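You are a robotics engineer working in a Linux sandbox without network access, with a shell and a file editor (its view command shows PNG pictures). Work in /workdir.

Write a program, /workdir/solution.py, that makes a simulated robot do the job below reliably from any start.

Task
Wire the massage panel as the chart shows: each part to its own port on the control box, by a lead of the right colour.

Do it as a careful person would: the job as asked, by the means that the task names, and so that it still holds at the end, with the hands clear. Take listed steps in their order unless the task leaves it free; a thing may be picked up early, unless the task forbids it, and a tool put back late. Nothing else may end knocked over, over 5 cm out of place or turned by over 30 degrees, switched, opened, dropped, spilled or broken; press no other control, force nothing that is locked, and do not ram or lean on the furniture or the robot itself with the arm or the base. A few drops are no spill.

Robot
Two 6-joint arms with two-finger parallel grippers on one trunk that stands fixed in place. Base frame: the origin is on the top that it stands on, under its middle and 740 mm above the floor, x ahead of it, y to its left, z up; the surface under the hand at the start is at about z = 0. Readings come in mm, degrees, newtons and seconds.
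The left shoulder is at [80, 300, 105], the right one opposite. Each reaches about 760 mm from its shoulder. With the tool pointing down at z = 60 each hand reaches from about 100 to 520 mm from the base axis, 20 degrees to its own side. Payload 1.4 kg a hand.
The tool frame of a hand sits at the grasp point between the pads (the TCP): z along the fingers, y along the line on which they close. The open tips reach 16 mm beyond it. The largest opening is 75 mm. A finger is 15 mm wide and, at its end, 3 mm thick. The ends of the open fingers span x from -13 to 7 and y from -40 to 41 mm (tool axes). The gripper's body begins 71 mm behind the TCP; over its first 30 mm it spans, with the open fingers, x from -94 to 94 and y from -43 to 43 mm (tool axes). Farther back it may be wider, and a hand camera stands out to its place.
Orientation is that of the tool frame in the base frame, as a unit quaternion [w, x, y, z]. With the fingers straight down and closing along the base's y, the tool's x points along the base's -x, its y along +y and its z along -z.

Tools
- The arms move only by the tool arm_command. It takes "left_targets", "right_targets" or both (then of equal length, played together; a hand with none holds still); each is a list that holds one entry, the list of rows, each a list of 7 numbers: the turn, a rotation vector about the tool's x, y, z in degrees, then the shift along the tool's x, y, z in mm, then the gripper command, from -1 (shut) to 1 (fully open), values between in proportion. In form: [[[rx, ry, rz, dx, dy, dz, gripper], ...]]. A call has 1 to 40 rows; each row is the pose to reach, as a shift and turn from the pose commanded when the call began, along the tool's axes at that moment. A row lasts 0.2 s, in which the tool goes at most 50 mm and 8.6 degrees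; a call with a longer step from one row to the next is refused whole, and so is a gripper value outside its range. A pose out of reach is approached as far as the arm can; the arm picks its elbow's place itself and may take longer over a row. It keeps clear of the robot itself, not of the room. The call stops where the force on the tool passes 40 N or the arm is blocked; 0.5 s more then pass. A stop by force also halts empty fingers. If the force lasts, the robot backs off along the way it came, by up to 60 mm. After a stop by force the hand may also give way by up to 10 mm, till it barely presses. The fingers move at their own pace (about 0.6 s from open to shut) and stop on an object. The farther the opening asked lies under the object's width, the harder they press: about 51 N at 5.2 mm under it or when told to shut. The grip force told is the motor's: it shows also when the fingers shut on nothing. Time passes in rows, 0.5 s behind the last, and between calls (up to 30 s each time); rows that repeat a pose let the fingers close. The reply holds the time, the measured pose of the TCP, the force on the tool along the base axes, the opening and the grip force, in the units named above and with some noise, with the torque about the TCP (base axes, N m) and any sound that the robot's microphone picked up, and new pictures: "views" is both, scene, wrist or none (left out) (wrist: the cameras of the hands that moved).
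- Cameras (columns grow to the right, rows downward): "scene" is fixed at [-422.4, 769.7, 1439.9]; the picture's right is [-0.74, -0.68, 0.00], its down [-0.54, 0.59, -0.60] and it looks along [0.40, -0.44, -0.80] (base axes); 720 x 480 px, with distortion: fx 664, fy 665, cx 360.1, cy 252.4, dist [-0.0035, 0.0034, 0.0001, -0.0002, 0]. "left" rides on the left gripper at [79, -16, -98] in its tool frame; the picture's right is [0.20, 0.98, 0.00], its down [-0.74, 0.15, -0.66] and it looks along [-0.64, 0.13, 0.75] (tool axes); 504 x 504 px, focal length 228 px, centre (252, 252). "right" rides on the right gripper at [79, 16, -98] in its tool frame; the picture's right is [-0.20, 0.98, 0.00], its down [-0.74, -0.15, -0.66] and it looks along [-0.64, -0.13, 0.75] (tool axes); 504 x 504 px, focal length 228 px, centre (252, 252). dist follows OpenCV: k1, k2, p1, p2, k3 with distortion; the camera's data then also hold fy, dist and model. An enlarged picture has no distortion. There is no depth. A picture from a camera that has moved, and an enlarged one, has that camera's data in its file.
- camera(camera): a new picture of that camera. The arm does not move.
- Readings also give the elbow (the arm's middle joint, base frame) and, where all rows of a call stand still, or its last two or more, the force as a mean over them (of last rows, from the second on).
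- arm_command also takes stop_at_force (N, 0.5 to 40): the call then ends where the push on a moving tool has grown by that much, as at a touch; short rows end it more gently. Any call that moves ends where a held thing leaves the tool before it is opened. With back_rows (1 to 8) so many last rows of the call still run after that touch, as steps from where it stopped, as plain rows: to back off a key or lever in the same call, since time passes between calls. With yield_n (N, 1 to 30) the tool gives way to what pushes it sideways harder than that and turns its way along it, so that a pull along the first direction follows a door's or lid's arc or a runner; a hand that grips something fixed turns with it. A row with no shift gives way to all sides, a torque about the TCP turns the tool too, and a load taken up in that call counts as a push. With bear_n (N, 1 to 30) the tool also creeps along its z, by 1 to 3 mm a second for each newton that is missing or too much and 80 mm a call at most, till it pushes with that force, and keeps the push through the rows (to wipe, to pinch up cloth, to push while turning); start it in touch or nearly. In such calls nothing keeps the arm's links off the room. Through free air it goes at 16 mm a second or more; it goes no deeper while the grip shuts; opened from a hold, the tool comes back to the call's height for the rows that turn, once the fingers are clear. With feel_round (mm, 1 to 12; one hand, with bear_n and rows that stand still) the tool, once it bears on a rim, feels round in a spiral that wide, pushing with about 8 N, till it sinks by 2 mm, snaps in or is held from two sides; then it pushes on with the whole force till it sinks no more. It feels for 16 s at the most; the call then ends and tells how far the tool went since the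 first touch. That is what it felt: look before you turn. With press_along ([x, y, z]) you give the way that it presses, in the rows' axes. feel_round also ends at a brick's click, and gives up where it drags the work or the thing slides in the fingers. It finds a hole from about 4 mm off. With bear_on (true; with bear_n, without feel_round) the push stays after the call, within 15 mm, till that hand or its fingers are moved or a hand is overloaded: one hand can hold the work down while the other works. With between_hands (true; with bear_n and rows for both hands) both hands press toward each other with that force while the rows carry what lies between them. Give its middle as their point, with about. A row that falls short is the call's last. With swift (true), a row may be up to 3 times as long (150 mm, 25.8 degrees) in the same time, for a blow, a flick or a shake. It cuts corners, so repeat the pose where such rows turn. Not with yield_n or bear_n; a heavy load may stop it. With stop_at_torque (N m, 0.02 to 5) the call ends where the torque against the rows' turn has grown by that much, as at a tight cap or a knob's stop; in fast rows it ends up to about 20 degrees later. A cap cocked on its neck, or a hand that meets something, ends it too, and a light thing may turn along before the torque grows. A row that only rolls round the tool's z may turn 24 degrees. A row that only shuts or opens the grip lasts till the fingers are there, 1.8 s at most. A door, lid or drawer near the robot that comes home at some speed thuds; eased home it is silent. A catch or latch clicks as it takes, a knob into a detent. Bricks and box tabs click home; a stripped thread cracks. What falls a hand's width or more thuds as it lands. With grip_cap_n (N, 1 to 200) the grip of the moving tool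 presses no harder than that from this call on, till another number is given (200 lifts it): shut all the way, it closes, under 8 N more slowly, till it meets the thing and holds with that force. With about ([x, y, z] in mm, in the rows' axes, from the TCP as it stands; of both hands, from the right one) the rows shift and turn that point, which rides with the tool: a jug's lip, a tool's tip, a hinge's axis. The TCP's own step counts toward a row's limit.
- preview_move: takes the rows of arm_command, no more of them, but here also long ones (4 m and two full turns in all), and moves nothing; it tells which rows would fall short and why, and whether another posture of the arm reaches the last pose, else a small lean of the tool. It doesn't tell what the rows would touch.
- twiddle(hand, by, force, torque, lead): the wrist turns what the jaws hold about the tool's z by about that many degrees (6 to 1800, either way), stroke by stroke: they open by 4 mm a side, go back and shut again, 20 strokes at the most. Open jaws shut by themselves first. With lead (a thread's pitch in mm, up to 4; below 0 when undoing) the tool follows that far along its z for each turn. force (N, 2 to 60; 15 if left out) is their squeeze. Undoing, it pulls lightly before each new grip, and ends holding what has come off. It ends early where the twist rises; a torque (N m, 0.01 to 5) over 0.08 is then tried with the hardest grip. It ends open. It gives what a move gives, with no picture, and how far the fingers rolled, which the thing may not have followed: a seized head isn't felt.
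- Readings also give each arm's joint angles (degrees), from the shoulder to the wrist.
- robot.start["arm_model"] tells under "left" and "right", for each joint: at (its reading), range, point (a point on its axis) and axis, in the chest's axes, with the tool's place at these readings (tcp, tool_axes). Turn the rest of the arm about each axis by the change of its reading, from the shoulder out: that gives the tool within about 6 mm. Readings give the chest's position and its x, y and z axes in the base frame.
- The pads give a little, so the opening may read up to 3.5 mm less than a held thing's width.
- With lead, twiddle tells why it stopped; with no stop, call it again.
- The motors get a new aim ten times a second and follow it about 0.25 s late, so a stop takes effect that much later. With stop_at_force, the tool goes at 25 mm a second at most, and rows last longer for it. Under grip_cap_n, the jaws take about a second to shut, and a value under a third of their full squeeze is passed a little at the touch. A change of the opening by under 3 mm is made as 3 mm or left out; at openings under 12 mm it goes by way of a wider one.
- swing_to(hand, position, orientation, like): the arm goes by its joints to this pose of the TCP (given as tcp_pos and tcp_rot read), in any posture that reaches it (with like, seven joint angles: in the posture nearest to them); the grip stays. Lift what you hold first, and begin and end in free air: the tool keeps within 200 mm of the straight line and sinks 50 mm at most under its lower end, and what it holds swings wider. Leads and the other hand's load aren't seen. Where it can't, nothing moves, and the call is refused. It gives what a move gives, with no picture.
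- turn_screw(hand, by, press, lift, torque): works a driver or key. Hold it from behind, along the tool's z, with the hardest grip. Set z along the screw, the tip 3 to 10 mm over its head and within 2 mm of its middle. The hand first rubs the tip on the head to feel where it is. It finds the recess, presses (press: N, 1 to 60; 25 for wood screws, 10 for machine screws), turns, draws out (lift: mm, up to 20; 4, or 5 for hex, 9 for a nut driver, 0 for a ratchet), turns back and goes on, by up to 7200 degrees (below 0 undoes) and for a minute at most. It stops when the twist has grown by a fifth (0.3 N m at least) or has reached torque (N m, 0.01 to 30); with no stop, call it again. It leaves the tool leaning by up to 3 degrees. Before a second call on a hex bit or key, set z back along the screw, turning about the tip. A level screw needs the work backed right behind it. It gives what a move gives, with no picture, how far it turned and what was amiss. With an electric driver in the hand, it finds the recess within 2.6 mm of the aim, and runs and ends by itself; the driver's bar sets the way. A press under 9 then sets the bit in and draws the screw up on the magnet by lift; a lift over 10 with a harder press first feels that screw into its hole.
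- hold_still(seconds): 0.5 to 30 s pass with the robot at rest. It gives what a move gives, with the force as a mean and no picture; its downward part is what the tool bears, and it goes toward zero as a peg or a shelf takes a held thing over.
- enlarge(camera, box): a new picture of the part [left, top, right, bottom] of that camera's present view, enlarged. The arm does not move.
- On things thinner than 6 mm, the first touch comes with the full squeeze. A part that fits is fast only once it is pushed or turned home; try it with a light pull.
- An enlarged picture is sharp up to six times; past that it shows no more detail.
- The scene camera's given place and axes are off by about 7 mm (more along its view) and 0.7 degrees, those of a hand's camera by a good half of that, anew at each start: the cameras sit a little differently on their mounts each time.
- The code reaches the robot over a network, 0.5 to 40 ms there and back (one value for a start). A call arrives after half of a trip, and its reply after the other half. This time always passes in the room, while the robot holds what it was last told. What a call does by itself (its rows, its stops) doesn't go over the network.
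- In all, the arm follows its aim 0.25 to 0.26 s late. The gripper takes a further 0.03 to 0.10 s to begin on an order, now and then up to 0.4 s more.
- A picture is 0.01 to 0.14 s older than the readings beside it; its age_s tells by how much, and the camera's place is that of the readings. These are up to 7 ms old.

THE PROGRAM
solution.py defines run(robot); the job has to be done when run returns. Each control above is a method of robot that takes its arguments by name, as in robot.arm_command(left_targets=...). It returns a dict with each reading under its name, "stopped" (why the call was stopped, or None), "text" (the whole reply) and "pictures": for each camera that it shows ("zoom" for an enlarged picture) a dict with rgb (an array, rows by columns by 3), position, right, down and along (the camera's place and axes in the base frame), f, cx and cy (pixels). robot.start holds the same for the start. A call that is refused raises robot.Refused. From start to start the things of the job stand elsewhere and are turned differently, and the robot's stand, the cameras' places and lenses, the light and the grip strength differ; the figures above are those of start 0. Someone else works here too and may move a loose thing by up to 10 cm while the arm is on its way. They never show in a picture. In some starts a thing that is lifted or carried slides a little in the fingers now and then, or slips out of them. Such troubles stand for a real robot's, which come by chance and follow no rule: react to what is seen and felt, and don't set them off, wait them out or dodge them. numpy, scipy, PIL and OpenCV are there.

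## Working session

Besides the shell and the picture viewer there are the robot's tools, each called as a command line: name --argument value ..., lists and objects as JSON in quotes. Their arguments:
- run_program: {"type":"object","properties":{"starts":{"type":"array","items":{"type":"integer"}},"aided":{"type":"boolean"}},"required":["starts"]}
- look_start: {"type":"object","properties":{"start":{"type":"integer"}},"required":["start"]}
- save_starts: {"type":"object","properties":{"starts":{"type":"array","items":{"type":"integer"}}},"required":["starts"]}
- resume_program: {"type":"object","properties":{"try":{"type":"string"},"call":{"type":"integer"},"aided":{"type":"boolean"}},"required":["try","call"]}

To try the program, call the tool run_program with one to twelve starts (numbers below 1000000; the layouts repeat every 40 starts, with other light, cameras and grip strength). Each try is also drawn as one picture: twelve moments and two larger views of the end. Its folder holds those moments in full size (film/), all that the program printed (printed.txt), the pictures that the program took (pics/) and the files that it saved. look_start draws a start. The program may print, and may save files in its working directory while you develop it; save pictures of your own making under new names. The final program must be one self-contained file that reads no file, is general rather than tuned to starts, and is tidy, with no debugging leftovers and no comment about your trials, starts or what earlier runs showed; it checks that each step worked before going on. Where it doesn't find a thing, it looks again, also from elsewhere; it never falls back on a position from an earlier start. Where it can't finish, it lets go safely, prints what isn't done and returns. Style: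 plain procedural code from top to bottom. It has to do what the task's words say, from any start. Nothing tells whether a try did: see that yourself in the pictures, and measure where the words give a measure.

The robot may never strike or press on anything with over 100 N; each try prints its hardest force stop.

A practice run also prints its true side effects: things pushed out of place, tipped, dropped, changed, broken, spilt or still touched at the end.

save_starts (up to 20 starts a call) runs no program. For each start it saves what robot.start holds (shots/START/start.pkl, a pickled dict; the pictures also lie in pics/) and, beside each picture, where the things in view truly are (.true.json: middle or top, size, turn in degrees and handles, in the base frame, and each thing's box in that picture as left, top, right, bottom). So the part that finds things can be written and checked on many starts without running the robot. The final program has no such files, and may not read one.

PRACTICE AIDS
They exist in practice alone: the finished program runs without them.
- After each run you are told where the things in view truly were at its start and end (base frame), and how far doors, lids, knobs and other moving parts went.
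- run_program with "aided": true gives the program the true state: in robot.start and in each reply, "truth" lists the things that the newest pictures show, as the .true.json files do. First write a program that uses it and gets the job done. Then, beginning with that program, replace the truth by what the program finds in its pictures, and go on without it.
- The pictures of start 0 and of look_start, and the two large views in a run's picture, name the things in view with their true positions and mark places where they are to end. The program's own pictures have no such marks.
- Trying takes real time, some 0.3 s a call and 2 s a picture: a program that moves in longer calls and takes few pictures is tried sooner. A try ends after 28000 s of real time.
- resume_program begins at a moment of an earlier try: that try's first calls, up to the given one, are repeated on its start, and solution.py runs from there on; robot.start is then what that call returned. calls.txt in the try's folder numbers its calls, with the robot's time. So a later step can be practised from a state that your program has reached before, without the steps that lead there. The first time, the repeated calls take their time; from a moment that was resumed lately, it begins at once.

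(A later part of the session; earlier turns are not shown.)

```bash
cd /workdir/src; sed -n 1,400p p4.py
```

```text
# ---------------------------------------------------------------- planning

def spare(job, arm, point, azimuth, tilt, room=8, margin=2):
    """True if the arm can stand there, and a little higher, with room around the hand."""
    T = hand_pose(point, azimuth, tilt)
    higher = hand_pose(point + 18 * UP, azimuth, tilt)
    return min(reach(arm, T), reach(arm, higher)) > margin and clearance(job, T) > room and clear_of_shoulder(arm, T)


def floor_under(plug):
    return min(ground(plug.centre), plug.centre[2])


def finger_room(T, gap, floor):
    """How far the fingertips, opened to `gap`, stay above those parts of the panel that are higher than `floor`."""
    tips = apply(T, [(x, side * (gap / 2 + y), z) for side in (-1, 1)
                     for x, y, z in ((-8, 3, 16), (5, 3, 16), (-11, 4, 10), (-14, 6, 4), (7, 6, 4))])
    under = ground(tips, 1.5)
    return (tips[:, 2] - under)[under > floor].min(initial=20)


def plan_pick(job, arm, plug, reverse=False, slack=0):
    """The handiest grip by which the arm can take a plug, best well behind its middle; or None.

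    The camera stands on the side of the pin, or in `reverse` on that of the cord. Beside an edge,
    the fingers open less, come down off centre, or at worst brush it. `slack` narrows the margins.
    """
    liked, floor = 10 if reverse else max(-15, plug.pitch - 62), floor_under(plug)
    centre, axis = plug.centre, plug_axis(plug.azimuth, plug.pitch)
    if plug.pitch < 10 and centre[2] < floor + 10:
        centre, axis = at_height(centre, floor + 6.2), heading(plug.azimuth)
    ways = [(swing, OPEN_GAP, 0) for swing in range(-30, 31, 10) if abs(swing) <= 20 + 3 * slack]
    ways += [(0, NARROW_GAP, aside) for aside in range(-1 - slack, 2 + slack)]
    options = sorted((2 * abs(swing) + abs(tilt - liked) + 2 * (OPEN_GAP - gap) + 20 * abs(aside) + 12 * (7 - back)
                      + 15 * brush, plug.azimuth + 180 * reverse + swing, tilt, gap, aside, back, brush)
                     for swing, gap, aside in ways for tilt in range(-25, 35, 5) for brush in (0, 4)
                     for back in ((1,) if reverse else (7, 5, 3, 1)) if -68 < tilt - plug.pitch < 14 + slack)
    for cost, azimuth, tilt, gap, aside, back, brush in options:
        point = centre - back * axis + aside * heading(azimuth + 90)
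        if (finger_room(hand_pose(point, azimuth, tilt), gap, floor) > -brush
                and spare(job, arm, point + 2 * UP, azimuth, tilt, 8 - slack, 2 - slack / 2)):
            return SimpleNamespace(cost=cost, point=point, azimuth=azimuth, tilt=tilt, gap=gap, back=back)
    return None


def plan_drag(job, arm, plug):
    """The way over the free table, and the hand's tilt, to drag a plug so that its lead follows; or None.

    Near the chart, the hand leans away from it.
    """
    likely = plug.pitch < 15 and (plug.fit > .65 or not ground(plug.centre, 22))
    grip = likely and plan_pick(job, arm, plug, reverse=True)
    if not grip:
        return None
    for swing, (length, tilt) in product((0, 20, -20, 40, -40, 60, -60, 80, -80),
                                         ((60, grip.tilt), (60, 35), (45, 35))):
        way = (length + swing ** 2 / 80) * heading(plug.azimuth + swing)
        path = plug.centre + np.outer([.3, .65, 1], way)
        x, y, _ = apply(invert(job.room), path[-1])
        if (x < CHART_FOOT and abs(y) < 380 and not ground(path[-1], 25) and ground(path, 22).max() <= PANEL_TOP
                and min(clearance(job, eased_pose(arm, point, grip.azimuth, tilt)) for point in path) > 10):
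            return way, tilt
    return None


def view_blocked(job, arm, socket, azimuth):
    """True if a seated plug would stand between the camera and the socket."""
    sight = heading(azimuth + 8 * arm.side)[:2]
    others = [np.subtract(other, socket) for other in job.seated]
    return any(0 < other @ sight < 50 and abs(other @ [sight[1], -sight[0]]) < 11 for other in others)


def plan_insertion(job, arm, socket, liked, tilts=range(LEAST_TILT, 42, 4)):
    """An azimuth close to `liked`, and a tilt, at which the arm can plug into a socket, or None."""
    def cost(azimuth, tilt):
        elbow = joints_for(arm, hand_pose(point, azimuth, tilt))[2]
        return (abs(azimuth - liked) + 3 * abs(tilt - tilts[0]) + 3 * max(62 - elbow, 0)
                + 45 * view_blocked(job, arm, socket, azimuth))

    point = at_height(socket, SOCKET_TOP + 16)
    options = sorted((cost(azimuth, tilt), azimuth, tilt) for azimuth in liked + np.arange(-170, 180, 10)
                     for tilt in tilts)
    return next((SimpleNamespace(cost=cost, azimuth=azimuth, tilt=tilt) for cost, azimuth, tilt in options
                 if spare(job, arm, point, azimuth, tilt, 15)), None)


def plan_wall(job, arm, most_tilt, near, azimuth, anchor=None):
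    """A place on a motor's side, the way toward it and the hand's tilt, to stand a plug upright; or None.

    It should be close to `near` and take little turning from `azimuth`. If the lead has a seated end,
    it must be within reach of that and should face away from it, lest the cord wind round the plug.
    The less the tilt, the better the camera tells where the wall is.
    """
    def turning(point, one, other):
        return abs(twist(arm, point, one) - twist(arm, point, other))

    options = []
    for motor in MOTORS:
        plugged = any(span(motor, socket) < 1 for socket in job.seated)
        for inward in range(0, 360, 15):
            point = motor - MOTOR_RADIUS * heading(inward)
            cost = span(point, near) + .5 * turning(point, inward, azimuth) + 150 * plugged
            if anchor is None:
                options.append((cost, point, inward))
            elif span(point, anchor) < 190:
                askew = turning(point, inward, azimuth_of(point[:2] - anchor))
                options.append((cost + .5 * askew + 100 * (askew > 90), point, inward))
    return next(((point, inward, tilt) for _, point, inward in sorted(options, key=lambda option: option[0])
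                 for tilt in range(LEAST_TILT, most_tilt + 1, 4)
                 if spare(job, arm, point + 6 * heading(inward) + 12 * UP, inward, tilt)
                 and spare(job, arm, point - 28 * heading(inward) + 10 * UP, inward, max(tilt, 30))), None)


def plan_second_end(job, plug, anchor, socket, slack=0):
    """Which arm brings the free end of a lead from `anchor` to the socket, and how; or None."""
    liked = azimuth_of(np.subtract(socket, anchor))
    if plug.colour == "yellow":
        liked += SLACK_TURN["left" if plug.centre[1] > 0 else "right"]
    plans = []
    for arm in job.arms:
        grip = plan_pick(job, arm, plug, slack=slack)
        fitting = grip and plan_insertion(job, arm, socket, liked)
        wall = fitting and plan_wall(job, arm, fitting.tilt, socket, grip.azimuth, anchor)
        if wall:
            plans.append(SimpleNamespace(arm=arm, wall=wall, azimuth=fitting.azimuth, tilt=fitting.tilt,
                                         cost=.5 * fitting.cost + grip.cost + .3 * span(wall[0], socket)))
    return min(plans, key=lambda plan: plan.cost, default=None)


def crosses_lead(job, start, end):
    """True if the way between two places, seen from above, cuts a lead that is in at both ends."""
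    def left_of(a, b, point):
        return wrap(azimuth_of(np.subtract(point, a)) - azimuth_of(np.subtract(b, a))) > 0

    return any(left_of(start, end, a) != left_of(start, end, b) and left_of(a, b, start) != left_of(a, b, end)
               for _, a, b in WIRING.values() if a in job.seated and b in job.seated)


def plan_first_end(job, arm, lead):
    """To which side of the box the arm lays a lead out, and how it plugs it into its port; or None.

    An arm that faces the panel best lays the slackest leads to the front left, away from the other ports.
    """
    ways = [(0, 90 * side, at_height((-10, lead.port[1] + 215 * side), 15)) for side in (-1, 1)]
    if faces_panel(arm) and span(lead.port, lead.socket) < 110:
        ways.append((-400, 135, at_height(lead.port, 15) + 215 * heading(135)))
    plans = []
    for cost, way, spot in ways:
        free_end, askew = (SimpleNamespace(colour=lead.colour, centre=spot + 10 * UP, azimuth=azimuth, pitch=40)
                           for azimuth in (way, way - 20 * np.sign(way)))
        then = plan_second_end(job, free_end, lead.port, lead.socket)
        fitting = then and plan_insertion(job, arm, lead.port, wrap(way + 180))
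        if fitting:
            cost += (fitting.cost + then.cost + .3 * span(spot, lead.socket) + max(span(spot, base_of(arm)) - 640, 0)
                     + 150 * crosses_lead(job, spot[:2], lead.port) + 120 * (not plan_pick(job, then.arm, askew)))
            plans.append(SimpleNamespace(arm=arm, azimuth=fitting.azimuth, tilt=fitting.tilt, cost=cost, spot=spot))
    return min(plans, key=lambda plan: plan.cost, default=None)


# ---------------------------------------------------------------- looking for plugs

def nearest_arm(job, place):
    return min(job.arms, key=lambda arm: span(base_of(arm), place))


def look_at(job, place, distance, azimuth=None, least_tilt=-20):
    """Bring the nearest arm's camera over a place, as steeply as it may; return that arm, or None."""
    arm = nearest_arm(job, place)
    if azimuth is None:
        azimuth = azimuth_of(base_of(arm) - place)
    for closer, swing, tilt in product((0, 30), (0, 30, -30, 60, -60, 90, -90), range(least_tilt, 45, 5)):
        goal = viewing(arm, place, distance - closer, azimuth + swing, tilt)
        T = hand_pose(*goal)
        if reach(arm, T) > 2 and clearance(job, T) > 15 and clear_of_shoulder(arm, T):
            take_turn(job, arm)
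            if abs(reading(arm, "finger_gap") - OPEN_GAP) > 4:
                set_gap(arm, OPEN_GAP)
            travel(arm, goal)
            return arm
    return None


def look_for(job, colour, place, radius, pitches, azimuth=None):
    """The loose plugs of a colour around a place, except those that have fooled the hand three times."""
    arm = look_at(job, place, 280, azimuth)
    if not arm:
        return []
    plugs = find_plugs(job, arm, take_picture(arm, place, 210 / radius), colour, place, radius, pitches)
    return [plug for plug in plugs if sum(span(plug.centre, missed) < 10 for missed in job.missed) < 3
            and all(np.linalg.norm(np.cross(unit(plug.centre - plug.eye), at_height(socket, 52) - plug.eye)) > 18
                    for socket in job.seated)]


def find_loose_lead(job, lead, plans):
    """Search the table for a plug of the lead's colour, and for the plan of an arm that can take it.

    Returns them, or None, and the plugs that were seen but are out of reach.
    """
    best = min(plans, key=lambda plan: plan.cost)
    near = best.spot if faces_panel(best.arm) and lead.colour == "grey" else base_of(best.arm)
    side = USUAL_SIDE.get(lead.colour, 1 if near[1] > 0 else -1)
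    rows = [(-170, 145), (-170, 290)] if lead.colour == "yellow" else [(-170, 290), (-170, 145)]
    rows += [(-50, 320), (80, 300), (-40, 130), (80, 120)]
    aside = 55 * heading(140 * lead.searches) * (lead.searches > 0)
    places = [apply(job.room, (x, y * way, 6)) + aside for x, y in rows for way in (side, -side)]
    seen = []
    for place in lead.lost_at[-1:] + places:
        plugs = [plug for plug in look_for(job, lead.colour, at_height(place, 6), 150, (0, 20))
                 if all(span(plug.centre, spot) > 90 for spot in job.abandoned)]
        options = [(plan.cost + grip.cost + .5 * abs(plug.centre[1]) - 100 * plug.fit, plug, plan)
                   for plug in plugs for plan in plans
                   for grip in [plan_pick(job, plan.arm, plug, slack=min(lead.searches, 4))] if grip]
        if options:
            return min(options, key=lambda option: option[0])[1:], seen
        seen += plugs
    return None, seen


def check_pitch(job, plug):
    """From above, a flat plug can pass for a steep one; a look from its side tells which it is."""
    azimuth = min(plug.azimuth + 90, plug.azimuth - 90, key=lambda azimuth: heading(azimuth)[0])
    arm = plug.pitch > 12 and look_at(job, plug.centre, 200, azimuth, 20)
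    if not arm:
        return plug
    again = find_again(arm, take_picture(arm, plug.centre, 3), plug)
    note(' side',plug,again)
    return again if again.fit > .65 else plug


def find_free_end(job, lead, anchor):
    """Look for the plug at the other end of a seated one: where it was laid, then all around.

    Beside the panel, where other grey leads may lie, it has to point away from the seated end.
    """
    outward = azimuth_of(lead.spot[:2] - anchor)
    views = [(place, None) for place in lead.lost_at[-1:]]
    views += [(lead.spot, outward + swing) for swing in np.sign(wrap(180 - outward)) * np.array([50, 0, -40])]
    views += [(anchor + 130 * heading(outward + swing)[:2], None) for swing in (0, 50, -50, 110, -110, 180)]
    for place, azimuth in views:
        plugs = look_for(job, lead.colour, at_height(place, 15), 100, (5, 25, 50), azimuth)
        for plug in sorted(plugs, key=lambda plug: span(plug.centre, place) - 200 * plug.fit):
            askew = abs(wrap(plug.azimuth - azimuth_of(plug.centre[:2] - anchor)))
            if (plug.fit > .68 and span(plug.centre, anchor) < 265
                    and (askew < 50 or ground(plug.centre, 22) or lead.colour != "grey")):
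                return check_pitch(job, plug)
    return None


def look_at_panel(job, distance, azimuth=None):
    arm = look_at(job, SOCKET_TOP * UP, distance, azimuth)
    if not arm:
        raise RuntimeError("the panel is out of sight")
    return take_picture(arm)


def follow_panel(job):
    """If the panel has shifted since the first look, move the frame with it. Returns a picture of it."""
    for _ in range(3):
        picture = look_at_panel(job, 300, 180)
        (x, y, angle), fit = find_panel_shift(picture)
        seen = pose(turn(2, angle), (x, y, 0))
        if job.first_seen is None:
            job.first_seen = seen
        back = job.first_seen @ invert(seen)
        note('panel',-back[:2,3],-azimuth_of(back[:3,0]),fit)
        if fit < .4 or np.linalg.norm(apply(back, MOTORS) - MOTORS, axis=1).max() < 2.5:
            break
        job.room = back @ job.room
        for arm in job.arms:
            arm.error[6:9] += apply(back, base_of(arm)) - base_of(arm)
            arm.error[0] += azimuth_of(back[:3, 0])
    return picture


def check_panel(job):
    """Follow the panel, and forget the seated plugs whose sockets show empty from two sides."""
    def showing_empty(sockets, picture):
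        holes = find_holes(picture, (0, 0), (280, 360))
        return [socket for socket in sockets if any(span(socket, hole) < 7 for hole in holes)]

    suspects = showing_empty(job.seated, follow_panel(job))
    if suspects:
        note('suspects',suspects)
        for socket in showing_empty(suspects, look_at_panel(job, 350)):
            del job.seated[socket]


# ---------------------------------------------------------------- handling a plug

def approach(job, arm, sighted, reverse=False):
    """Look at a plug from close by and bring the open fingers just over it. Returns it with its grip."""
    def best_grip():
        return plan_pick(job, arm, plug, reverse) or plan_pick(job, arm, plug, reverse, slack=4)

    take_turn(job, arm)
    job.missed.append(sighted.centre)
    plug, height = sighted, SAFE_HEIGHT
    grip = best_grip()
    for _ in range(3):
        travel(arm, (grip.point - 10 * heading(grip.azimuth) + 40 * UP, grip.azimuth, grip.tilt), height)
        before, plug, height = plug, find_again(arm, take_picture(arm, plug.centre, 2.5), sighted), 0
        grip = best_grip()
        note('pick',plug,grip)
        if plug.fit < GOOD_FIT or not grip:
            raise RuntimeError("the plug can't be taken where it was seen")
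        if span(before.centre, plug.centre) < 8 and abs(wrap(before.azimuth - plug.azimuth)) < 15:
            break
    if abs(reading(arm, "finger_gap") - grip.gap) > 3:
        set_gap(arm, grip.gap)
    glide(arm, (grip.point + 25 * UP, grip.azimuth, grip.tilt))
    settle(arm, hand_pose(grip.point + 13 * UP, grip.azimuth, grip.tilt))
    if span(stance(arm)[0], grip.point) > 12:
        raise RuntimeError("the hand can't get over the plug")
    return plug, grip


def lower_around(arm, grip):
    """Lower the fingers around a plug as far as what lies under them lets them; return where they are to shut.

    If one comes down on a neighbouring plug, they try again closer to the sides of this one.
    """
    for attempt, aside in enumerate((0, 0, 2, -2)):
        point = grip.point + aside * heading(grip.azimuth + 90)
        if attempt:
            rise(arm, max(point[2] + 14 - stance(arm)[0][2], 4), 5)
            set_gap(arm, NARROW_GAP)
            settle(arm, hand_pose(point + 13 * UP, grip.azimuth, grip.tilt))
        move(arm, hand_pose(point - 2.5 * UP, grip.azimuth, grip.tilt), step=3, stop_at_force=26)
        note('  probe',stance(arm)[0]-point,reading(arm,'wrist_force'))
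        if stance(arm)[0][2] < point[2] + 3.3 or (reading(arm, "wrist_force")[2] < 15 and not arm.reply["stopped"]):
            break
        note('  BLOCKED')
    return at_height(point, stance(arm)[0][2] + 1.2)


def close_on(arm, plug, grip):
    """Take hold of the plug that lies under the open fingers.

    Gripped corner to corner, it is taken again with the hand rolled, so that it turns flat.
    """
    def rolled(angle):
        R = from_rotvec(angle * plug_axis(grip.azimuth, plug.pitch)) @ level[:3, :3]
        return pose(R, grip.point + 2 * UP - R @ PAD)

    grip.point = lower_around(arm, grip)
    level = hand_pose(grip.point, grip.azimuth, grip.tilt)
    move(arm, level)
    squeeze(arm)
    note('  gap',reading(arm,'finger_gap'),reading(arm,'finger_force'))
    for T in sorted((rolled(22), rolled(-22)), key=lambda T: -finger_room(T, 30, floor_under(plug))):
        if reading(arm, "finger_gap") > 13.5:
            set_gap(arm, 24)
            move(arm, T, step=3)
            squeeze(arm)
            note('  rolled gap','%.1f'%T[2,1],reading(arm,'finger_gap'),reading(arm,'finger_force'),stance(arm)[0][2])
    if not holding(arm):
        raise RuntimeError("the fingers missed the plug")


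def pick(job, arm, sighted):
    """Take a plug by its body, once more if the fingers have only its rear, and lift it a little."""
    plug, grip = approach(job, arm, sighted)
    close_on(arm, plug, grip)
    arm.held = held_plug(plug.colour, 90 - plug.pitch + grip.tilt, grip.back)
    seen = see_held_plug(arm, arm.held.angle)
    if seen.fit > 1.35 and seen.ahead > 11:
        note('  REGRIP')
        arm.held = None
        set_gap(arm, NARROW_GAP + 3)
        grip.point = grip.point + (seen.ahead - 5) * plug_axis(grip.azimuth, 90 - seen.angle + grip.tilt)
        move(arm, hand_pose(at_height(grip.point, stance(arm)[0][2] + 3), grip.azimuth, grip.tilt), step=3)
        close_on(arm, plug, grip)
        arm.held = held_plug(plug.colour, seen.angle, 5)
    glide(arm, (grip.point + 40 * UP - 15 * heading(grip.azimuth), grip.azimuth, grip.tilt), step=15)
    measure_plug(arm)
    job.missed.pop()


def draw_out(job, plugs):
    """Drag a lead on by its far plug, if it is among these, as its near one lies too close to an arm."""
    pairs = [(plug, nearest_arm(job, plug.centre)) for plug in plugs]
    for plug, arm in sorted(pairs, key=lambda pair: -span(pair[0].centre, base_of(pair[1])) - 100 * pair[0].fit):
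        drag = plan_drag(job, arm, plug)
        if drag:
            note('DRAW OUT',plug,drag)
            way, tilt = drag
            plug, grip = approach(job, arm, plug, reverse=True)
            close_on(arm, plug, grip)
            glide(arm, *((at_height(grip.point + share * way, height), grip.azimuth, tilt)
                         for share, height in ((.1, grip.point[2] + 15), (1, 22), (1, 11))), step=8)
            let_go(arm)
            job.missed.pop()
            return True
    return False


def carry(arm, goal, landing):
    """Lift a whole lead, land its far end, and draw it out from there to `goal`.

    The lead goes round the panel's front where there is room, and else high over it.
```

```bash
cd /workdir/src; sed -n 401,770p p4.py; cat final.py mk
```

```text
    """
    here, azimuth, _ = stance(arm)
    above = landing + 65 * heading(goal[1])
    crossing = here[1] * above[1] < 0
    route = [(at_height((here[0], np.sign(here[1]) * max(abs(here[1]), 200)), CARRY_HEIGHT), azimuth, 15)]
    if abs(here[1]) < 100 or (crossing and faces_panel(arm)):
        route = [(at_height(here, CARRY_HEIGHT), azimuth, 15), (at_height(here, CROSSING_HEIGHT), goal[1], 15),
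                 (at_height(landing, CROSSING_HEIGHT), goal[1], 15)]
    elif crossing:
        route += [(at_height((-200, 170 * np.sign(y)), CARRY_HEIGHT), goal[1], 15) for y in (here[1], above[1])]
    glide(arm, (here + 40 * UP, azimuth, 15), *route, (at_height(above, CARRY_HEIGHT), goal[1], 15), step=25)
    peek(arm,above)
    arc = [(at_height(goal[0] + share * (above - goal[0]), height), *goal[1:])
           for share, height in ((.95, 215), (.55, 200), (.25, 160), (.03, 112))]
    glide(arm, *arc, goal, step=16)
    peek(arm,above)


def swing_over(arm, goal, anchor):
    """Take a lead's free end to a stance, as high over the other leads as its length allows."""
    start, route = stance(arm), []
    for share in np.linspace(0, 1, 8):
        point, azimuth, tilt = between(arm, start, goal, share)
        dome = 50 + np.sqrt(max(205 ** 2 - span(point, anchor) ** 2, 0))
        height = min(dome, SAFE_HEIGHT, point[2] + 1.2 * span(start[0], goal[0]))
        route.append((at_height(point, max(point[2], height)), azimuth, tilt))
    glide(arm, *route, goal, step=22)


def before_wall(arm, plan, height, shift=0):
    """The stance in which the held plug's pin points at the wall, `height` above its top."""
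    point, azimuth, tilt = plan.wall
    tilt = max(tilt, min(arm.held.angle - 60, 30))
    return stance_for(point + shift - 11 * heading(azimuth) + height * UP, azimuth, tilt, arm.held.tip)


def stand_upright(arm, plan):
    """Push the pin against a motor's side under a light grip, rising as the plug swings round,
    till it sits so that it is upright at the planned tilt of the hand.

    `plan.beyond` keeps how much farther off than it looks that wall has turned out to be.
    """
    def sine(angle):
        return np.sin(np.radians(angle))

    def see_wall():
        motor = plan.wall[0] + MOTOR_RADIUS * inward
        return find_motor(take_picture(arm, motor, 2.6), motor) - (MOTOR_RADIUS + 2.5) * inward

    def lean_on_wall(lean, hand_tilt, pushes=1):
        goal = (point + (plan.beyond - 1 - length * sine(lean)) * inward
                + max(length * sine(90 - lean) - 9 - .275 * lean, 12 if lean < 20 else -99) * UP)
        for _ in range(pushes):
            forget_aim(arm)
            move(arm, hand_pose(goal, azimuth, hand_tilt), step=3)
            note('  push',lean,plan.beyond,(stance(arm)[0]-goal)@inward,stance(arm)[0][2]-goal[2],reading(arm,'wrist_force'),reading(arm,'finger_force'))
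            if (goal - stance(arm)[0]) @ inward < 1.2:
                break
        return stance(arm)[0]

    def learn(lean):
        plan.beyond += np.clip(.9 * ((pads - point) @ inward + 1 + length * sine(lean) - plan.beyond), -4, 5)

    measure_plug(arm)
    _, azimuth, tilt = plan.wall
    last_lean = plan.tilt - tilt
    inward, length = heading(azimuth), arm.held.ahead + nose(arm.held.colour) - 2
    glide(arm, before_wall(arm, plan, 15), step=15)
    point = see_wall()
    if span(point, plan.wall[0]) > 14:
        raise RuntimeError("the panel has shifted")
    start = before_wall(arm, plan, -15, point - plan.wall[0])
    move(arm, hand_pose(start[0] + 30 * UP, *start[1:]))
    settle(arm, hand_pose(*start), 2)
    squeeze(arm, 3)
    for lean, hand_tilt in ((40, start[2]), (27 + last_lean / 2, (start[2] + tilt) / 2)):
        if arm.held.angle - start[2] > lean - 8:
            lean_on_wall(lean, hand_tilt, 2)
    lean_on_wall(last_lean + 15, tilt)
    point = see_wall()
    for lean in last_lean + np.array([6, 2, 2, 2]):
        pads = lean_on_wall(lean, tilt)
        seen = see_held_plug(arm, tilt + lean, at_wall=True)
        if seen.fit < 1.65 or seen.angle < plan.tilt + 6 or plan.beyond > 10:
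            break
        learn(seen.angle - tilt)
    squeeze(arm)
    move(arm, *(hand_pose(at_height(pads - 16 * inward, z), azimuth, tilt) for z in (pads[2], SOCKET_TOP + 52)),
         step=10)
    arm.held = held_plug(arm.held.colour, tilt + lean, arm.held.ahead)
    measure_plug(arm)
    learn(arm.held.angle - tilt)


def push_home(arm, tilt):
    """Push along the plug, if need be rocking it about its tip, till it clicks; then ease off."""
    start, along = stance(arm)[0], held_axis(tilt).tolist()
    rocking = [[*(angle * axis), 0, 0, 0] for axis in (np.array([0, 1, 0]), held_axis(tilt + 90))
               for angle in (3, 6, 0, -6, -3, 0)]
    for force, rows in ((27, [[0] * 6] * 8), (30, rocking)):
        send_rows(arm, rows, bear_n=force, press_along=along, about=arm.held.tip.tolist())
        note('  feel',stance(arm)[0]-start,reading(arm,'wrist_force'),arm.clicked)
        if arm.clicked or start[2] - stance(arm)[0][2] > PINS[arm.held.colour][0] + 8:
            break
    send_rows(arm, [[0] * 6] * 3, bear_n=3, press_along=along)
    note('  eased',stance(arm)[0]-start,reading(arm,'wrist_force'))
    forget_aim(arm)
    return arm.clicked


def push_again(arm, floor, tilt):
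    """If the pin is well down in its hole, let the plug straighten, take it higher up and push once more."""
    seen = see_held_plug(arm, tilt, at_wall=True)
    note('  depth',floor-apply(tool_now(arm),seen.tip)[2],seen)
    if seen.fit < 1.65 or floor - apply(tool_now(arm), seen.tip)[2] < 6:
        return False
    set_gap(arm, NARROW_GAP)
    rise(arm, max(5 - seen.ahead, 1), 3)
    squeeze(arm)
    arm.held = held_plug(seen.colour, tilt, max(seen.ahead, 5))
    return holding(arm) and push_home(arm, tilt)


def insert(arm, socket, azimuth, tilt, nudge):
    """Set the pin down by the socket, hop it into the hole as the camera shows, and push it home."""
    def tip_at(point):
        return hand_pose(point, azimuth, tilt, arm.held.tip)

    aim, arm.clicked = socket - 7.5 * heading(azimuth) - 4.5 * UP, False
    settle(arm, tip_at(aim + 21 * UP), 1.5, 10)
    for hop in range(7):
        above = aim + (11 if hop else 16) * UP
        move(arm, tip_at(above - 5 * heading(azimuth + 30)), tip_at(above - 3 * UP), tip_at(aim), step=2.5)
        picture = take_picture(arm, socket, 3.6)
        tip = apply(picture.tool, arm.held.tip)
        if hop == 0:
            floor = tip[2]
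            aim[2] = floor - 4.5
        sunk = np.clip(floor - tip[2], 0, 2)
        pin = on_level(picture, project(picture, tip), SOCKET_TOP - .25 - sunk)
        miss = at_height(find_ring(picture, socket) + nudge - pin, 0)
        note('  hop',hop,'aim',aim-socket,'tip',tip-socket,'miss',miss[:2],reading(arm,'wrist_force'))
        if hop and (sunk > 1.8 or np.linalg.norm(miss) < .6 + .15 * hop):
            return push_home(arm, tilt) or push_again(arm, floor, tilt)
        if np.linalg.norm(miss) > 22:
            break
        move(arm, tip_at(aim + 11 * UP), step=4)
        aim += miss * (.8 if hop else 1)
    return False


def let_go(arm):
    """Open the fingers and draw them straight up along the lead."""
    set_gap(arm, 23)
    arm.held = None
    rise(arm, 40, 12)
    rise(arm, max(SAFE_HEIGHT - stance(arm)[0][2], 0), 20)


def plug_in(job, plan, socket, anchor=None):
    """Stand the held plug upright and seat it. A lead with no seated end is laid out on the way."""
    arm, place, plan.beyond, failures = plan.arm, at_height(socket, SOCKET_TOP), 0.0, 0
    for _ in range(8):
        tilts, arrived = arm.held.angle + np.array([2, 4, 0, 6]), span(stance(arm)[0], place) < 25
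        fitting = (arm.held.angle < np.clip(plan.tilt + 11, 36 * arrived, 48)
                   and plan_insertion(job, arm, socket, plan.azimuth, tilts))
        note(' fitting',fitting)
        if not fitting:
            if arm.held.angle < plan.tilt + 4 or (arrived and not anchor):
                break
            if anchor:
                swing_over(arm, before_wall(arm, plan, 38), anchor)
            else:
                travel(arm, before_wall(arm, plan, 38), LOW_HEIGHT, 22)
            stand_upright(arm, plan)
            continue
        above = place + 45 * UP - 7.5 * heading(fitting.azimuth)
        goal = stance_for(above, fitting.azimuth, fitting.tilt, arm.held.tip)
        if arrived:
            travel(arm, goal, 0, 10)
        elif anchor:
            swing_over(arm, goal, anchor)
        else:
            carry(arm, goal, place + 1.15 * (plan.spot - place))
        measure_plug(arm)
        if abs(arm.held.angle + 2 - fitting.tilt) > 4:
            continue
        if insert(arm, place, fitting.azimuth, fitting.tilt, 1.5 * (failures > 1) * heading(120 * failures)):
            job.seated[socket] = SimpleNamespace(arm=arm, stance=stance(arm), held=arm.held, misses=0)
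            let_go(arm)
            peek(arm,place)
            return
        failures += 1
        rise(arm, place[2] + 70 - stance(arm)[0][2], 6)
        arm.held.fit = 0.0
        measure_plug(arm)
    raise RuntimeError("the plug did not go in")


def lay_down(job, arm, lead):
    """Put the held plug flat on the table: out from its seated end, or where the lead was taken."""
    anchor = next((end for end in (lead.port, lead.socket) if end in job.seated), None)
    if anchor:
        place, azimuth = lead.spot, azimuth_of(lead.spot[:2] - anchor)
    else:
        place, azimuth = lead.home.get(arm.name, (apply(job.room, (-170, 240 * arm.side, 0)), 180))
    tilt = next((tilt for tilt in range(int(max(-15, arm.held.angle - 90)), 30, 3)
                 if spare(job, arm, at_height(place, 20), azimuth, tilt)), 15)
    lean, length = np.radians(arm.held.angle - tilt), np.linalg.norm(arm.held.tip - PAD)
    flat = at_height(place, ground(place, 30) + 9)
    goal = flat + length * ((1 - np.sin(lean)) * heading(azimuth) + max(np.cos(lean), 0) * UP), azimuth, tilt
    if anchor:
        swing_over(arm, goal, anchor)
    else:
        carry(arm, goal, place - 250 * heading(azimuth))
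    lead.lost_at.append(place)
    if lean < np.radians(70):
        squeeze(arm, 3)
        glide(arm, ((goal[0] + flat) / 2, azimuth, tilt), (flat, azimuth, tilt), step=4)
    let_go(arm)


def unplug(job, lead, socket):
    """Take a seated plug as it was let go, pull it out, and put the lead back on the table."""
    arm, (point, azimuth, tilt) = job.seated[socket].arm, job.seated[socket].stance
    take_turn(job, arm)
    set_gap(arm, NARROW_GAP + 3)
    travel(arm, (point + 35 * UP, azimuth, tilt), step=22)
    settle(arm, hand_pose(point + 3 * UP, azimuth, tilt))
    squeeze(arm)
    if not holding(arm):
        job.seated[socket].misses += 1
        if job.seated[socket].misses > 1 and reading(arm, "finger_gap") < 6:
            del job.seated[socket]
        raise RuntimeError("the fingers missed the seated plug")
    arm.held = job.seated.pop(socket).held
    rise(arm, 45, 4)
    lay_down(job, arm, lead)


# ---------------------------------------------------------------- the job

def first_end(job, lead):
    """Plug a lead from the table into its port, with its other end laid out beside the box."""
    plans = [plan for plan in (plan_first_end(job, arm, lead) for arm in job.arms) if plan]
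    note('plans',[(p.arm.name,p) for p in plans])
    if not plans:
        raise RuntimeError("the port is out of reach")
    found, out_of_reach = find_loose_lead(job, lead, plans)
    if not found:
        if draw_out(job, out_of_reach):
            return
        lead.searches += 1
        raise RuntimeError(f"no {lead.colour} lead is in reach")
    plug, plan = found
    if not ground(plug.centre, 22):
        lead.home[plan.arm.name] = plug.centre, plug.azimuth
    pick(job, plan.arm, plug)
    plan.wall = plan_wall(job, plan.arm, plan.tilt, *stance(plan.arm)[:2])
    note('wall',plan.wall)
    if not plan.wall:
        raise RuntimeError("there is no place to stand the plug upright")
    lead.spot, lead.tries, lead.lost_at = plan.spot, 0, []
    plug_in(job, plan, lead.port)


def second_end(job, lead, anchor):
    """Plug in the free end of a lead whose other end is in the socket `anchor`.

    Where that end can't be had after a second look, or has given trouble five times, the lead
    comes out again, to be laid out anew.
    """
    socket = lead.socket if anchor == lead.port else lead.port
    lead.tries += 1
    plug = lead.tries <= 5 and find_free_end(job, lead, anchor)
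    plan = plug and plan_second_end(job, plug, anchor, socket, 4 * (lead.tries > 1))
    note('free',plug,plan and plan.arm.name,plan)
    if FORCE(lead): plan=None; lead.tries=2
    if plan:
        pick(job, plan.arm, plug)
        plug_in(job, plan, socket, anchor)
    elif lead.tries == 1:
        lead.lost_at += [plug.centre] if plug else []
        raise RuntimeError("the free end can't be had")
    else:
        unplug(job, lead, anchor)
    check_panel(job)


def recover(job, lead):
    """After a setback, put down what is held, bring the hand up empty, and look the panel over."""
    for attempt in range(3):
        arm = job.busy
        try:
            if attempt == 0 and arm.held and reading(arm, "finger_gap") > 1.5:
                squeeze(arm)
                lay_down(job, arm, lead)
            else:
                if arm.held or arm.grip < -.9:
                    lead.lost_at.append(stance(arm)[0])
                let_go(arm)
            return check_panel(job)
        except (RuntimeError, arm.robot.Refused) as trouble:
            print(f"{lead.name}: {trouble}.")
            note('TROUBLE',trouble)
    raise RuntimeError("the arm can't get clear")


def connect(job, lead):
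    """Work on a lead till both its ends are seated, or the attempts or the time are used up."""
    last_search = lead.searches + 3
    for _ in range(24):
        seated = [end for end in (lead.port, lead.socket) if end in job.seated]
        if len(seated) == 2 or lead.searches == last_search or job.busy.reply["t"] > TIME_LIMIT:
            return
        checkpoint(job,lead.name,len(seated))
        try:
            if seated:
                second_end(job, lead, seated[0])
            else:
                first_end(job, lead)
        except (RuntimeError, job.busy.robot.Refused) as trouble:
            print(f"{lead.name}: {trouble}.")
            note('TROUBLE',trouble)
            peek(job.busy,stance(job.busy)[0])
            recover(job, lead)


def unwired(job):
    return [lead for lead in job.leads if lead.port not in job.seated or lead.socket not in job.seated]


def wire(job):
    for _ in range(3):
        job.missed = []
        for lead in unwired(job):
            job.abandoned = [other.spot for other in unwired(job) if other is not lead and other.port in job.seated]
            connect(job, lead)
    park(job.busy)


def run(robot):
    arms = [new_arm(robot, name) for name in ("left", "right")]
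    leads = [SimpleNamespace(name=name, colour=colour, port=port, socket=socket,
                             spot=None, home={}, lost_at=[], tries=0, searches=0)
             for name, (colour, port, socket) in WIRING.items()]
    job = SimpleNamespace(arms=arms, busy=arms[1], leads=leads, seated={}, missed=[], abandoned=[],
                          room=np.eye(4), first_seen=None)
    try:
        if not find_panel(job):
            raise RuntimeError("the panel was not found")
        job.arms = [arm for arm in arms if calibrate(job, arm)]
        if not job.arms:
            raise RuntimeError("neither hand could be located against the panel")
        follow_panel(job)
        wire(job)
    except (RuntimeError, robot.Refused) as trouble:
        print(f"Stopped: {trouble}.")
        set_gap(job.busy, OPEN_GAP)
    left = [lead.name for lead in unwired(job)]
    print(f"Not wired: {', '.join(left)}." if left else "All seven parts are wired.")
import re
s=''.join(open(f'/workdir/src/p{i}.py').read() for i in (1,2,3,4))
s='\n'.join(l for l in s.split('\n') if not re.match(r'\s*(note\(|peek\(|checkpoint\(|if FORCE\()',l))
s=re.sub(r'\n+# -----','\n\n\n# -----',s).rstrip()+'\n'
open('/workdir/solution.py','w').write(s); compile(s,'solution.py','exec'); print(len(s.split('\n')),'lines; longest',max(map(len,s.split('\n'))))
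#!/bin/bash
# mk [peek 0/1] [run call]
cd /workdir/src; cat p1.py p2.py p3.py p4.py dbg.py > ../solution.py
echo "PEEKING=${1:-0}" >> ../solution.py
if [ -n "$2" ]; then echo "RESUME=('$2',$3)"; else echo "RESUME=None"; fi >> ../solution.py
echo "LIMIT=${LIMIT:-4}" >> ../solution.py
python3 -m py_compile ../solution.py
echo "UNPLUG='${UNPLUG:-}'.split()" >> ../solution.py
echo "UPTO='${UPTO:-}'" >> ../solution.py
```

```bash
cd /workdir/src; cat lay.py; echo -----; cat seat_test.py; echo -----; cat dbg.py; echo ----; cat ends.py; ls /workdir/runs | tail -30; ls /workdir/runs/049_start223 /workdir/runs/049_start223/pics | head -30; nproc
```

```text
exec(open('/workdir/src/off.py').read())
import json,re
def layout(s):
    T={}
    for f in glob.glob(f'/workdir/shots/{s}/pics/*.true.json'):
        d=json.load(open(f)); d=d if isinstance(d,list) else d.get('things',d)
        for t in d:
            c=t.get('centre') or t.get('middle')
            if 'plug' in t['name'] or 'lead' in t['name']: T[(t['name'].split()[0],t['name'].split()[1],c[0],c[1])]=t
    L=[k for k in T if k[1]=='lead']; g=[k for k in L if k[0]=='grey' and k[2] in(356,391)]
    ref=[k for k in g if any(abs(abs(k[3]-j[3])-440)<2 for j in g)] or g
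    cy={253:33,288:68,218:-3,606:386}[[int(k[3]) for k in g if int(k[3]) in(253,288,218,606)][0]]; cx=416 if cy in(68,-3) else 381
    P=[k for k in T if k[1]=='plug']; out=[]
    for l in L:
        ps=[p for p in P if p[0]==l[0] and abs(span(p[2:],l[2:])-144)<4]
        best=None
        for p in ps:
            q=2*np.array(l[2:])-p[2:]
            e=min([span(q,r[2:]) for r in P if r[0]==l[0]]+[6])
            if best is None or e<best[0]: best=(e,np.array(p[2:],float),q)
        if best: out.append((l[0],[SimpleNamespace(centre=np.r_[a-[cx,cy],6],azimuth=azimuth_of(a-b)%360,pitch=0) for a,b in(best[1:],best[:0:-1])]))
    return (cx,cy),out
def fakejob(c):
    arms=[SimpleNamespace(name=n,side=s,error=np.r_[np.zeros(6),-c[0],-c[1],np.zeros(7)]) for n,s in(('left',1),('right',-1))]
    return SimpleNamespace(arms=[a for a in arms if span(base_of(a),(0,0))<600],seated={},room=np.eye(4))
if __name__=='__main__':
    import time
    for c in ((381,33),(416,68),(416,-3),(381,386)):
        job=fakejob(c); print('PANEL',c)
        for name,(col,port,sock) in WIRING.items():
            t0=time.time(); lead=SimpleNamespace(port=port,socket=sock); P=[p for p in (plan_first_end(job,a,lead) for a in job.arms) if p]
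            W=[plan_wall(job,w.arm,w.tilt,np.array([-180,260*w.arm.side,40]),180) for w in P]; print('      ',[(w[0][:2].round().tolist(),w[1]) for w in W]); job.seated[port]=1; p=min(P,key=lambda p:p.cost); q=plan_second_end(job,SimpleNamespace(centre=p.spot+10*UP,azimuth=90*np.sign(p.spot[1]),pitch=40),port,sock); job.seated[sock]=1
            print('  ',name,[(w.arm.name[0],int(w.spot[1]),w.azimuth,w.tilt,int(w.cost)) for w in P],'then',q.arm.name[0],q.wall[0][:2].round(),q.wall[1],round(q.azimuth),q.tilt,'%.1fs'%(time.time()-t0))
-----


import pickle
np.set_printoptions(precision=1, suppress=True, linewidth=170, legacy='1.25')
def note(*a): pass
def peek(*a): pass
def truth(arm, place):
    r = arm.robot.camera(camera=arm.name)
    return [t['centre'] for t in r.get('truth', []) if 'plug' in t['name'] and span(np.array(t['centre']) + arm.error[6:9], place) < 20]
def proud(arm, place, tilt):
    picture = take_picture(arm, place + 10 * UP, 3.6)
    h = fit_held_plug(arm, picture, arm.held.colour, tilt, True)
    foot = apply(picture.tool, h.tip - PINS[h.colour][0] * held_axis(h.angle)); ring = find_ring(picture, place)
    off = on_level(picture, project(picture, foot), SOCKET_TOP) - ring
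    return round(off @ unit((place - picture.camera[:3, 3]) * [1, 1, 0]), 1), round(foot[2] - SOCKET_TOP, 1), h.angle, round(h.ahead, 1), round(h.fit, 2)
def wipe(arm, place, azimuth, tilt, sides, height):
    for side in sides:
        move(arm, hand_pose(place + height * UP + side * heading(azimuth + 90), azimuth, tilt, arm.held.tip), step=3)
        take_picture(arm, place, 3)
def run(robot):
    arm = pickle.load(open(ARM, 'rb')); arm.robot, arm.reply, arm.grip = robot, robot.start, -1.0
    forget_aim(arm)
    _, azimuth, tilt = stance(arm)
    arm.held = held_plug("grey", tilt - 2, 7); measure_plug(arm); tilt = arm.held.angle + 2
    place = np.array([11., -16, 36])
    print(azimuth, tilt, arm.held.ahead)
    for way in WAYS:
        if way:
            settle(arm, hand_pose(place + 16 * UP + way[0][0] * heading(azimuth + 90), azimuth, tilt, arm.held.tip), 1.5, 10)
            wipe(arm, place, azimuth, tilt, *way)
        print(way, 'clicked', insert(arm, place, azimuth, tilt, 0), 'shut', proud(arm, place, tilt), truth(arm, place))
        set_gap(arm, NARROW_GAP)
        print('  open', proud(arm, place, tilt), truth(arm, place))
        set_gap(arm, 23)
        print('  wide', proud(arm, place, tilt), truth(arm, place))
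        squeeze(arm); rise(arm, place[2] + 70 - stance(arm)[0][2], 6); arm.held.fit = 0.0; measure_plug(arm)
        tilt = arm.held.angle + 2; print('  out', tilt, arm.held.ahead)
-----


# ---- development only
import pickle, sys, copy
np.set_printoptions(precision=1, suppress=True, linewidth=170, legacy='1.25')
LOG=[]; TRUTH=[None]; CALLS=[0]; ROBOT=[None]
class Spy:
    def __init__(s,r): s.r=r; s.start=r.start; s.Refused=r.Refused; ROBOT[0]=s
    def __getattr__(s,n):
        f=getattr(s.r,n)
        def g(**k):
            o=f(**k); CALLS[0]+=1
            if o.get('pictures'): TRUTH[0]=o.get('truth')
            if o.get('stopped'): note('STOP',o['stopped'])
            if 'out of reach' in o['text']: note('  short',[l[55:] for l in o['text'].split('\n') if 'out of reach' in l],sys._getframe(4).f_code.co_name)
            if 'heard' in o['text'] and 'feel_round' not in k: note([l for l in o['text'].split('\n') if 'heard' in l])
            return o
        return g
NOTES=open('notes.txt','w')
def fmt(a):
    if isinstance(a,SimpleNamespace): return '{'+' '.join(f'{k}={fmt(v)}' for k,v in vars(a).items() if k not in('picture','arm','colour','tip','eye'))+'}'
    if isinstance(a,(list,tuple)): return '['+' '.join(fmt(v) for v in a)+']'
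    if isinstance(a,np.ndarray): return '('+' '.join('%.1f'%v for v in a.ravel())+')'
    if isinstance(a,(float,np.floating)): return '%.2f'%a if abs(a)<1.5 else '%.1f'%a
    return str(a)
TROUBLES=[0]
class Enough(Exception): pass
def note(*a):
    print(CALLS[0],*map(fmt,a),file=NOTES,flush=True); TROUBLES[0]+=a[0]=='TROUBLE' if isinstance(a[0],str) else 0
_tp=take_picture
def take_picture(arm,*a,**k):
    p=_tp(arm,*a,**k); q=SimpleNamespace(**{x:y for x,y in vars(p).items() if x!='rgb'})
    q.truth=[t for t in TRUTH[0] or [] if 'plug' in t['name']]; q.error=arm.error.copy(); q.arm=arm.name; q.mount=arm.mount; q.table=arm.table; q.call=CALLS[0]; q.gap=reading(arm,'finger_gap')
    q.tag=sys._getframe(1).f_code.co_name; q.by=sys._getframe(2).f_code.co_name; LOG.append(q); pickle.dump(LOG,open('log.pkl','wb'))
    return p
_sh=fit_held_plug
def fit_held_plug(arm,picture,colour,angle,*a):
    h=_sh(arm,picture,colour,angle,*a); c=h.tip-nose(colour)*held_axis(h.angle); LOG[-1].held=(colour,angle,c,h.angle); LOG[-1].args=a; LOG[-1].by=sys._getframe(2).f_code.co_name; pickle.dump(LOG,open('log.pkl','wb'))
    C=np.mean([a.error[6:9] for a in JOB[0].arms],0)*[1,1,0]; P=apply(picture.tool,c)
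    t=[t for t in LOG[-1].truth if np.linalg.norm(t['centre']+C-P)<25]
    note('  held',h,'tilt %.1f'%np.degrees(np.arccos(-(picture.tool[:3,:3]@held_axis(h.angle))[2])),[x.get('tilt') for x in t]); return h
_fp=find_plugs
def find_plugs(job,arm,picture,colour,middle,radius,pitch):
    o=_fp(job,arm,picture,colour,middle,radius,pitch); LOG[-1].found=(colour,middle,radius,pitch,o); pickle.dump(LOG,open('log.pkl','wb')); note(' look',arm.name,middle,o); return o
_fa=find_again
def find_again(arm,picture,earlier):
    o=_fa(arm,picture,earlier); LOG[-1].found=(earlier.colour,earlier,0,0,[o]); pickle.dump(LOG,open('log.pkl','wb')); return o
JOB=[None]; PEEK=[]
def peek(arm,P):
    if not PEEKING: return
    if not PEEK: PEEK.append(ROBOT[0].camera(camera='scene')['pictures']['scene'])
    s=PEEK[0]; d=np.array([0,P[1]*.6,110])-arm.error[6:9]-s['position']; z=d@s['along']; u=s['cx']+s['f']*(d@s['right'])/z; v=s['cy']+s['f']*(d@s['down'])/z; h=260*s['f']/z
    ROBOT[0].enlarge(camera='scene',box=[int(max(0,u-h*1.3)),int(max(0,v-h)),int(min(720,u+h*1.3)),int(min(480,v+h))]); SCENES.append(CALLS[0]); pickle.dump(SCENES,open('scenes.pkl','wb'))
SCENES=[]
def seat_check(arm,place):
    picture=take_picture(arm,place+10*UP,3.6); h=fit_held_plug(arm,picture,arm.held.colour,arm.held.angle,True); LOG[-1].place=place; LOG[-1].before=arm.held; pickle.dump(LOG,open('log.pkl','wb'))
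    foot=apply(picture.tool,h.tip-PINS[h.colour][0]*held_axis(h.angle)); ring=find_ring(picture,place)
    off=on_level(picture,project(picture,foot),SOCKET_TOP)-ring; back=unit((place-picture.camera[:3,3])*[1,1,0])
    return off@back, foot[2]-SOCKET_TOP
FORCED=[]
def FORCE(lead):
    if lead.name in UNPLUG and lead.name not in FORCED: FORCED.append(lead.name); note('FORCED UNPLUG'); return True
def checkpoint(job,*name):
    JOB[0]=job; note('=====',*name,'t',job.busy.reply['t'])
    every=list({id(a):a for a in job.arms+[job.busy]}.values())
    for a in every: a.robot=None; a.reply={k:v for k,v in a.reply.items() if k not in('pictures','truth')}; a.lens=dict(a.lens)
    pickle.dump(job,open(f'job{CALLS[0]}.pkl','wb'))
    for a in every: a.robot=ROBOT[0]
    if TROUBLES[0]>=LIMIT or name[0]==UPTO: raise Enough
_run=run
def run(robot):
    try: run2(robot)
    except Enough: print('enough')
def run2(robot):
    robot=Spy(robot)
    if not RESUME: return _run(robot)
    jobs=[(pickle.load(open(f'/workdir/runs/{r.split(":")[0]}/job{r.split(":")[1]}.pkl','rb')),r) for r in RESUME[0].split(',')]
    job,r=min(jobs,key=lambda j:abs(j[0].busy.reply['t']-robot.start['t'])+np.abs(np.subtract(j[0].busy.reply['right_tcp_pos'],robot.start['right_tcp_pos'])).sum()); CALLS[0]=int(r.split(':')[1]); print(r)
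    for a in job.arms+[job.busy]: a.robot=robot
    wire(job); print([l.name for l in unwired(job)])
----
import sys,glob,cv2,numpy as np
ims=[]
for run in sys.argv[2:]:
    f=max((f for f in glob.glob(f'/workdir/runs/{run}/pics/*.png') if f.endswith(('left.png','right.png'))),key=lambda f:int(f.split('/')[-1].split('_')[0]))
    im=cv2.imread(f)[0:290,40:460]; im=cv2.resize(im,(630,435),interpolation=cv2.INTER_CUBIC); im=(255*(im/255)**.8).astype('u1'); cv2.putText(im,run[9:],(3,18),0,.7,(0,0,255),2); ims.append(im)
cols=int(sys.argv[1])
while len(ims)%cols: ims.append(0*ims[0])
cv2.imwrite('/workdir/pics/m.png',np.vstack([np.hstack(ims[i:i+cols]) for i in range(0,len(ims),cols)]))
046_start34
047_start200
047_start201
047_start202
047_start203
047_start204
047_start205
047_start206
047_start207
047_start208
047_start209
047_start210
047_start211
048_start200
049_start212
049_start213
049_start214
049_start215
049_start216
049_start217
049_start218
049_start219
049_start220
049_start221
049_start222
049_start223
050_start216
051_start216
052_start216
053_start223
/workdir/runs/049_start223:
calls.txt
film.png
printed.txt
solution.py
2ls: cannot access '/workdir/runs/049_start223/pics': No such file or directory
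```

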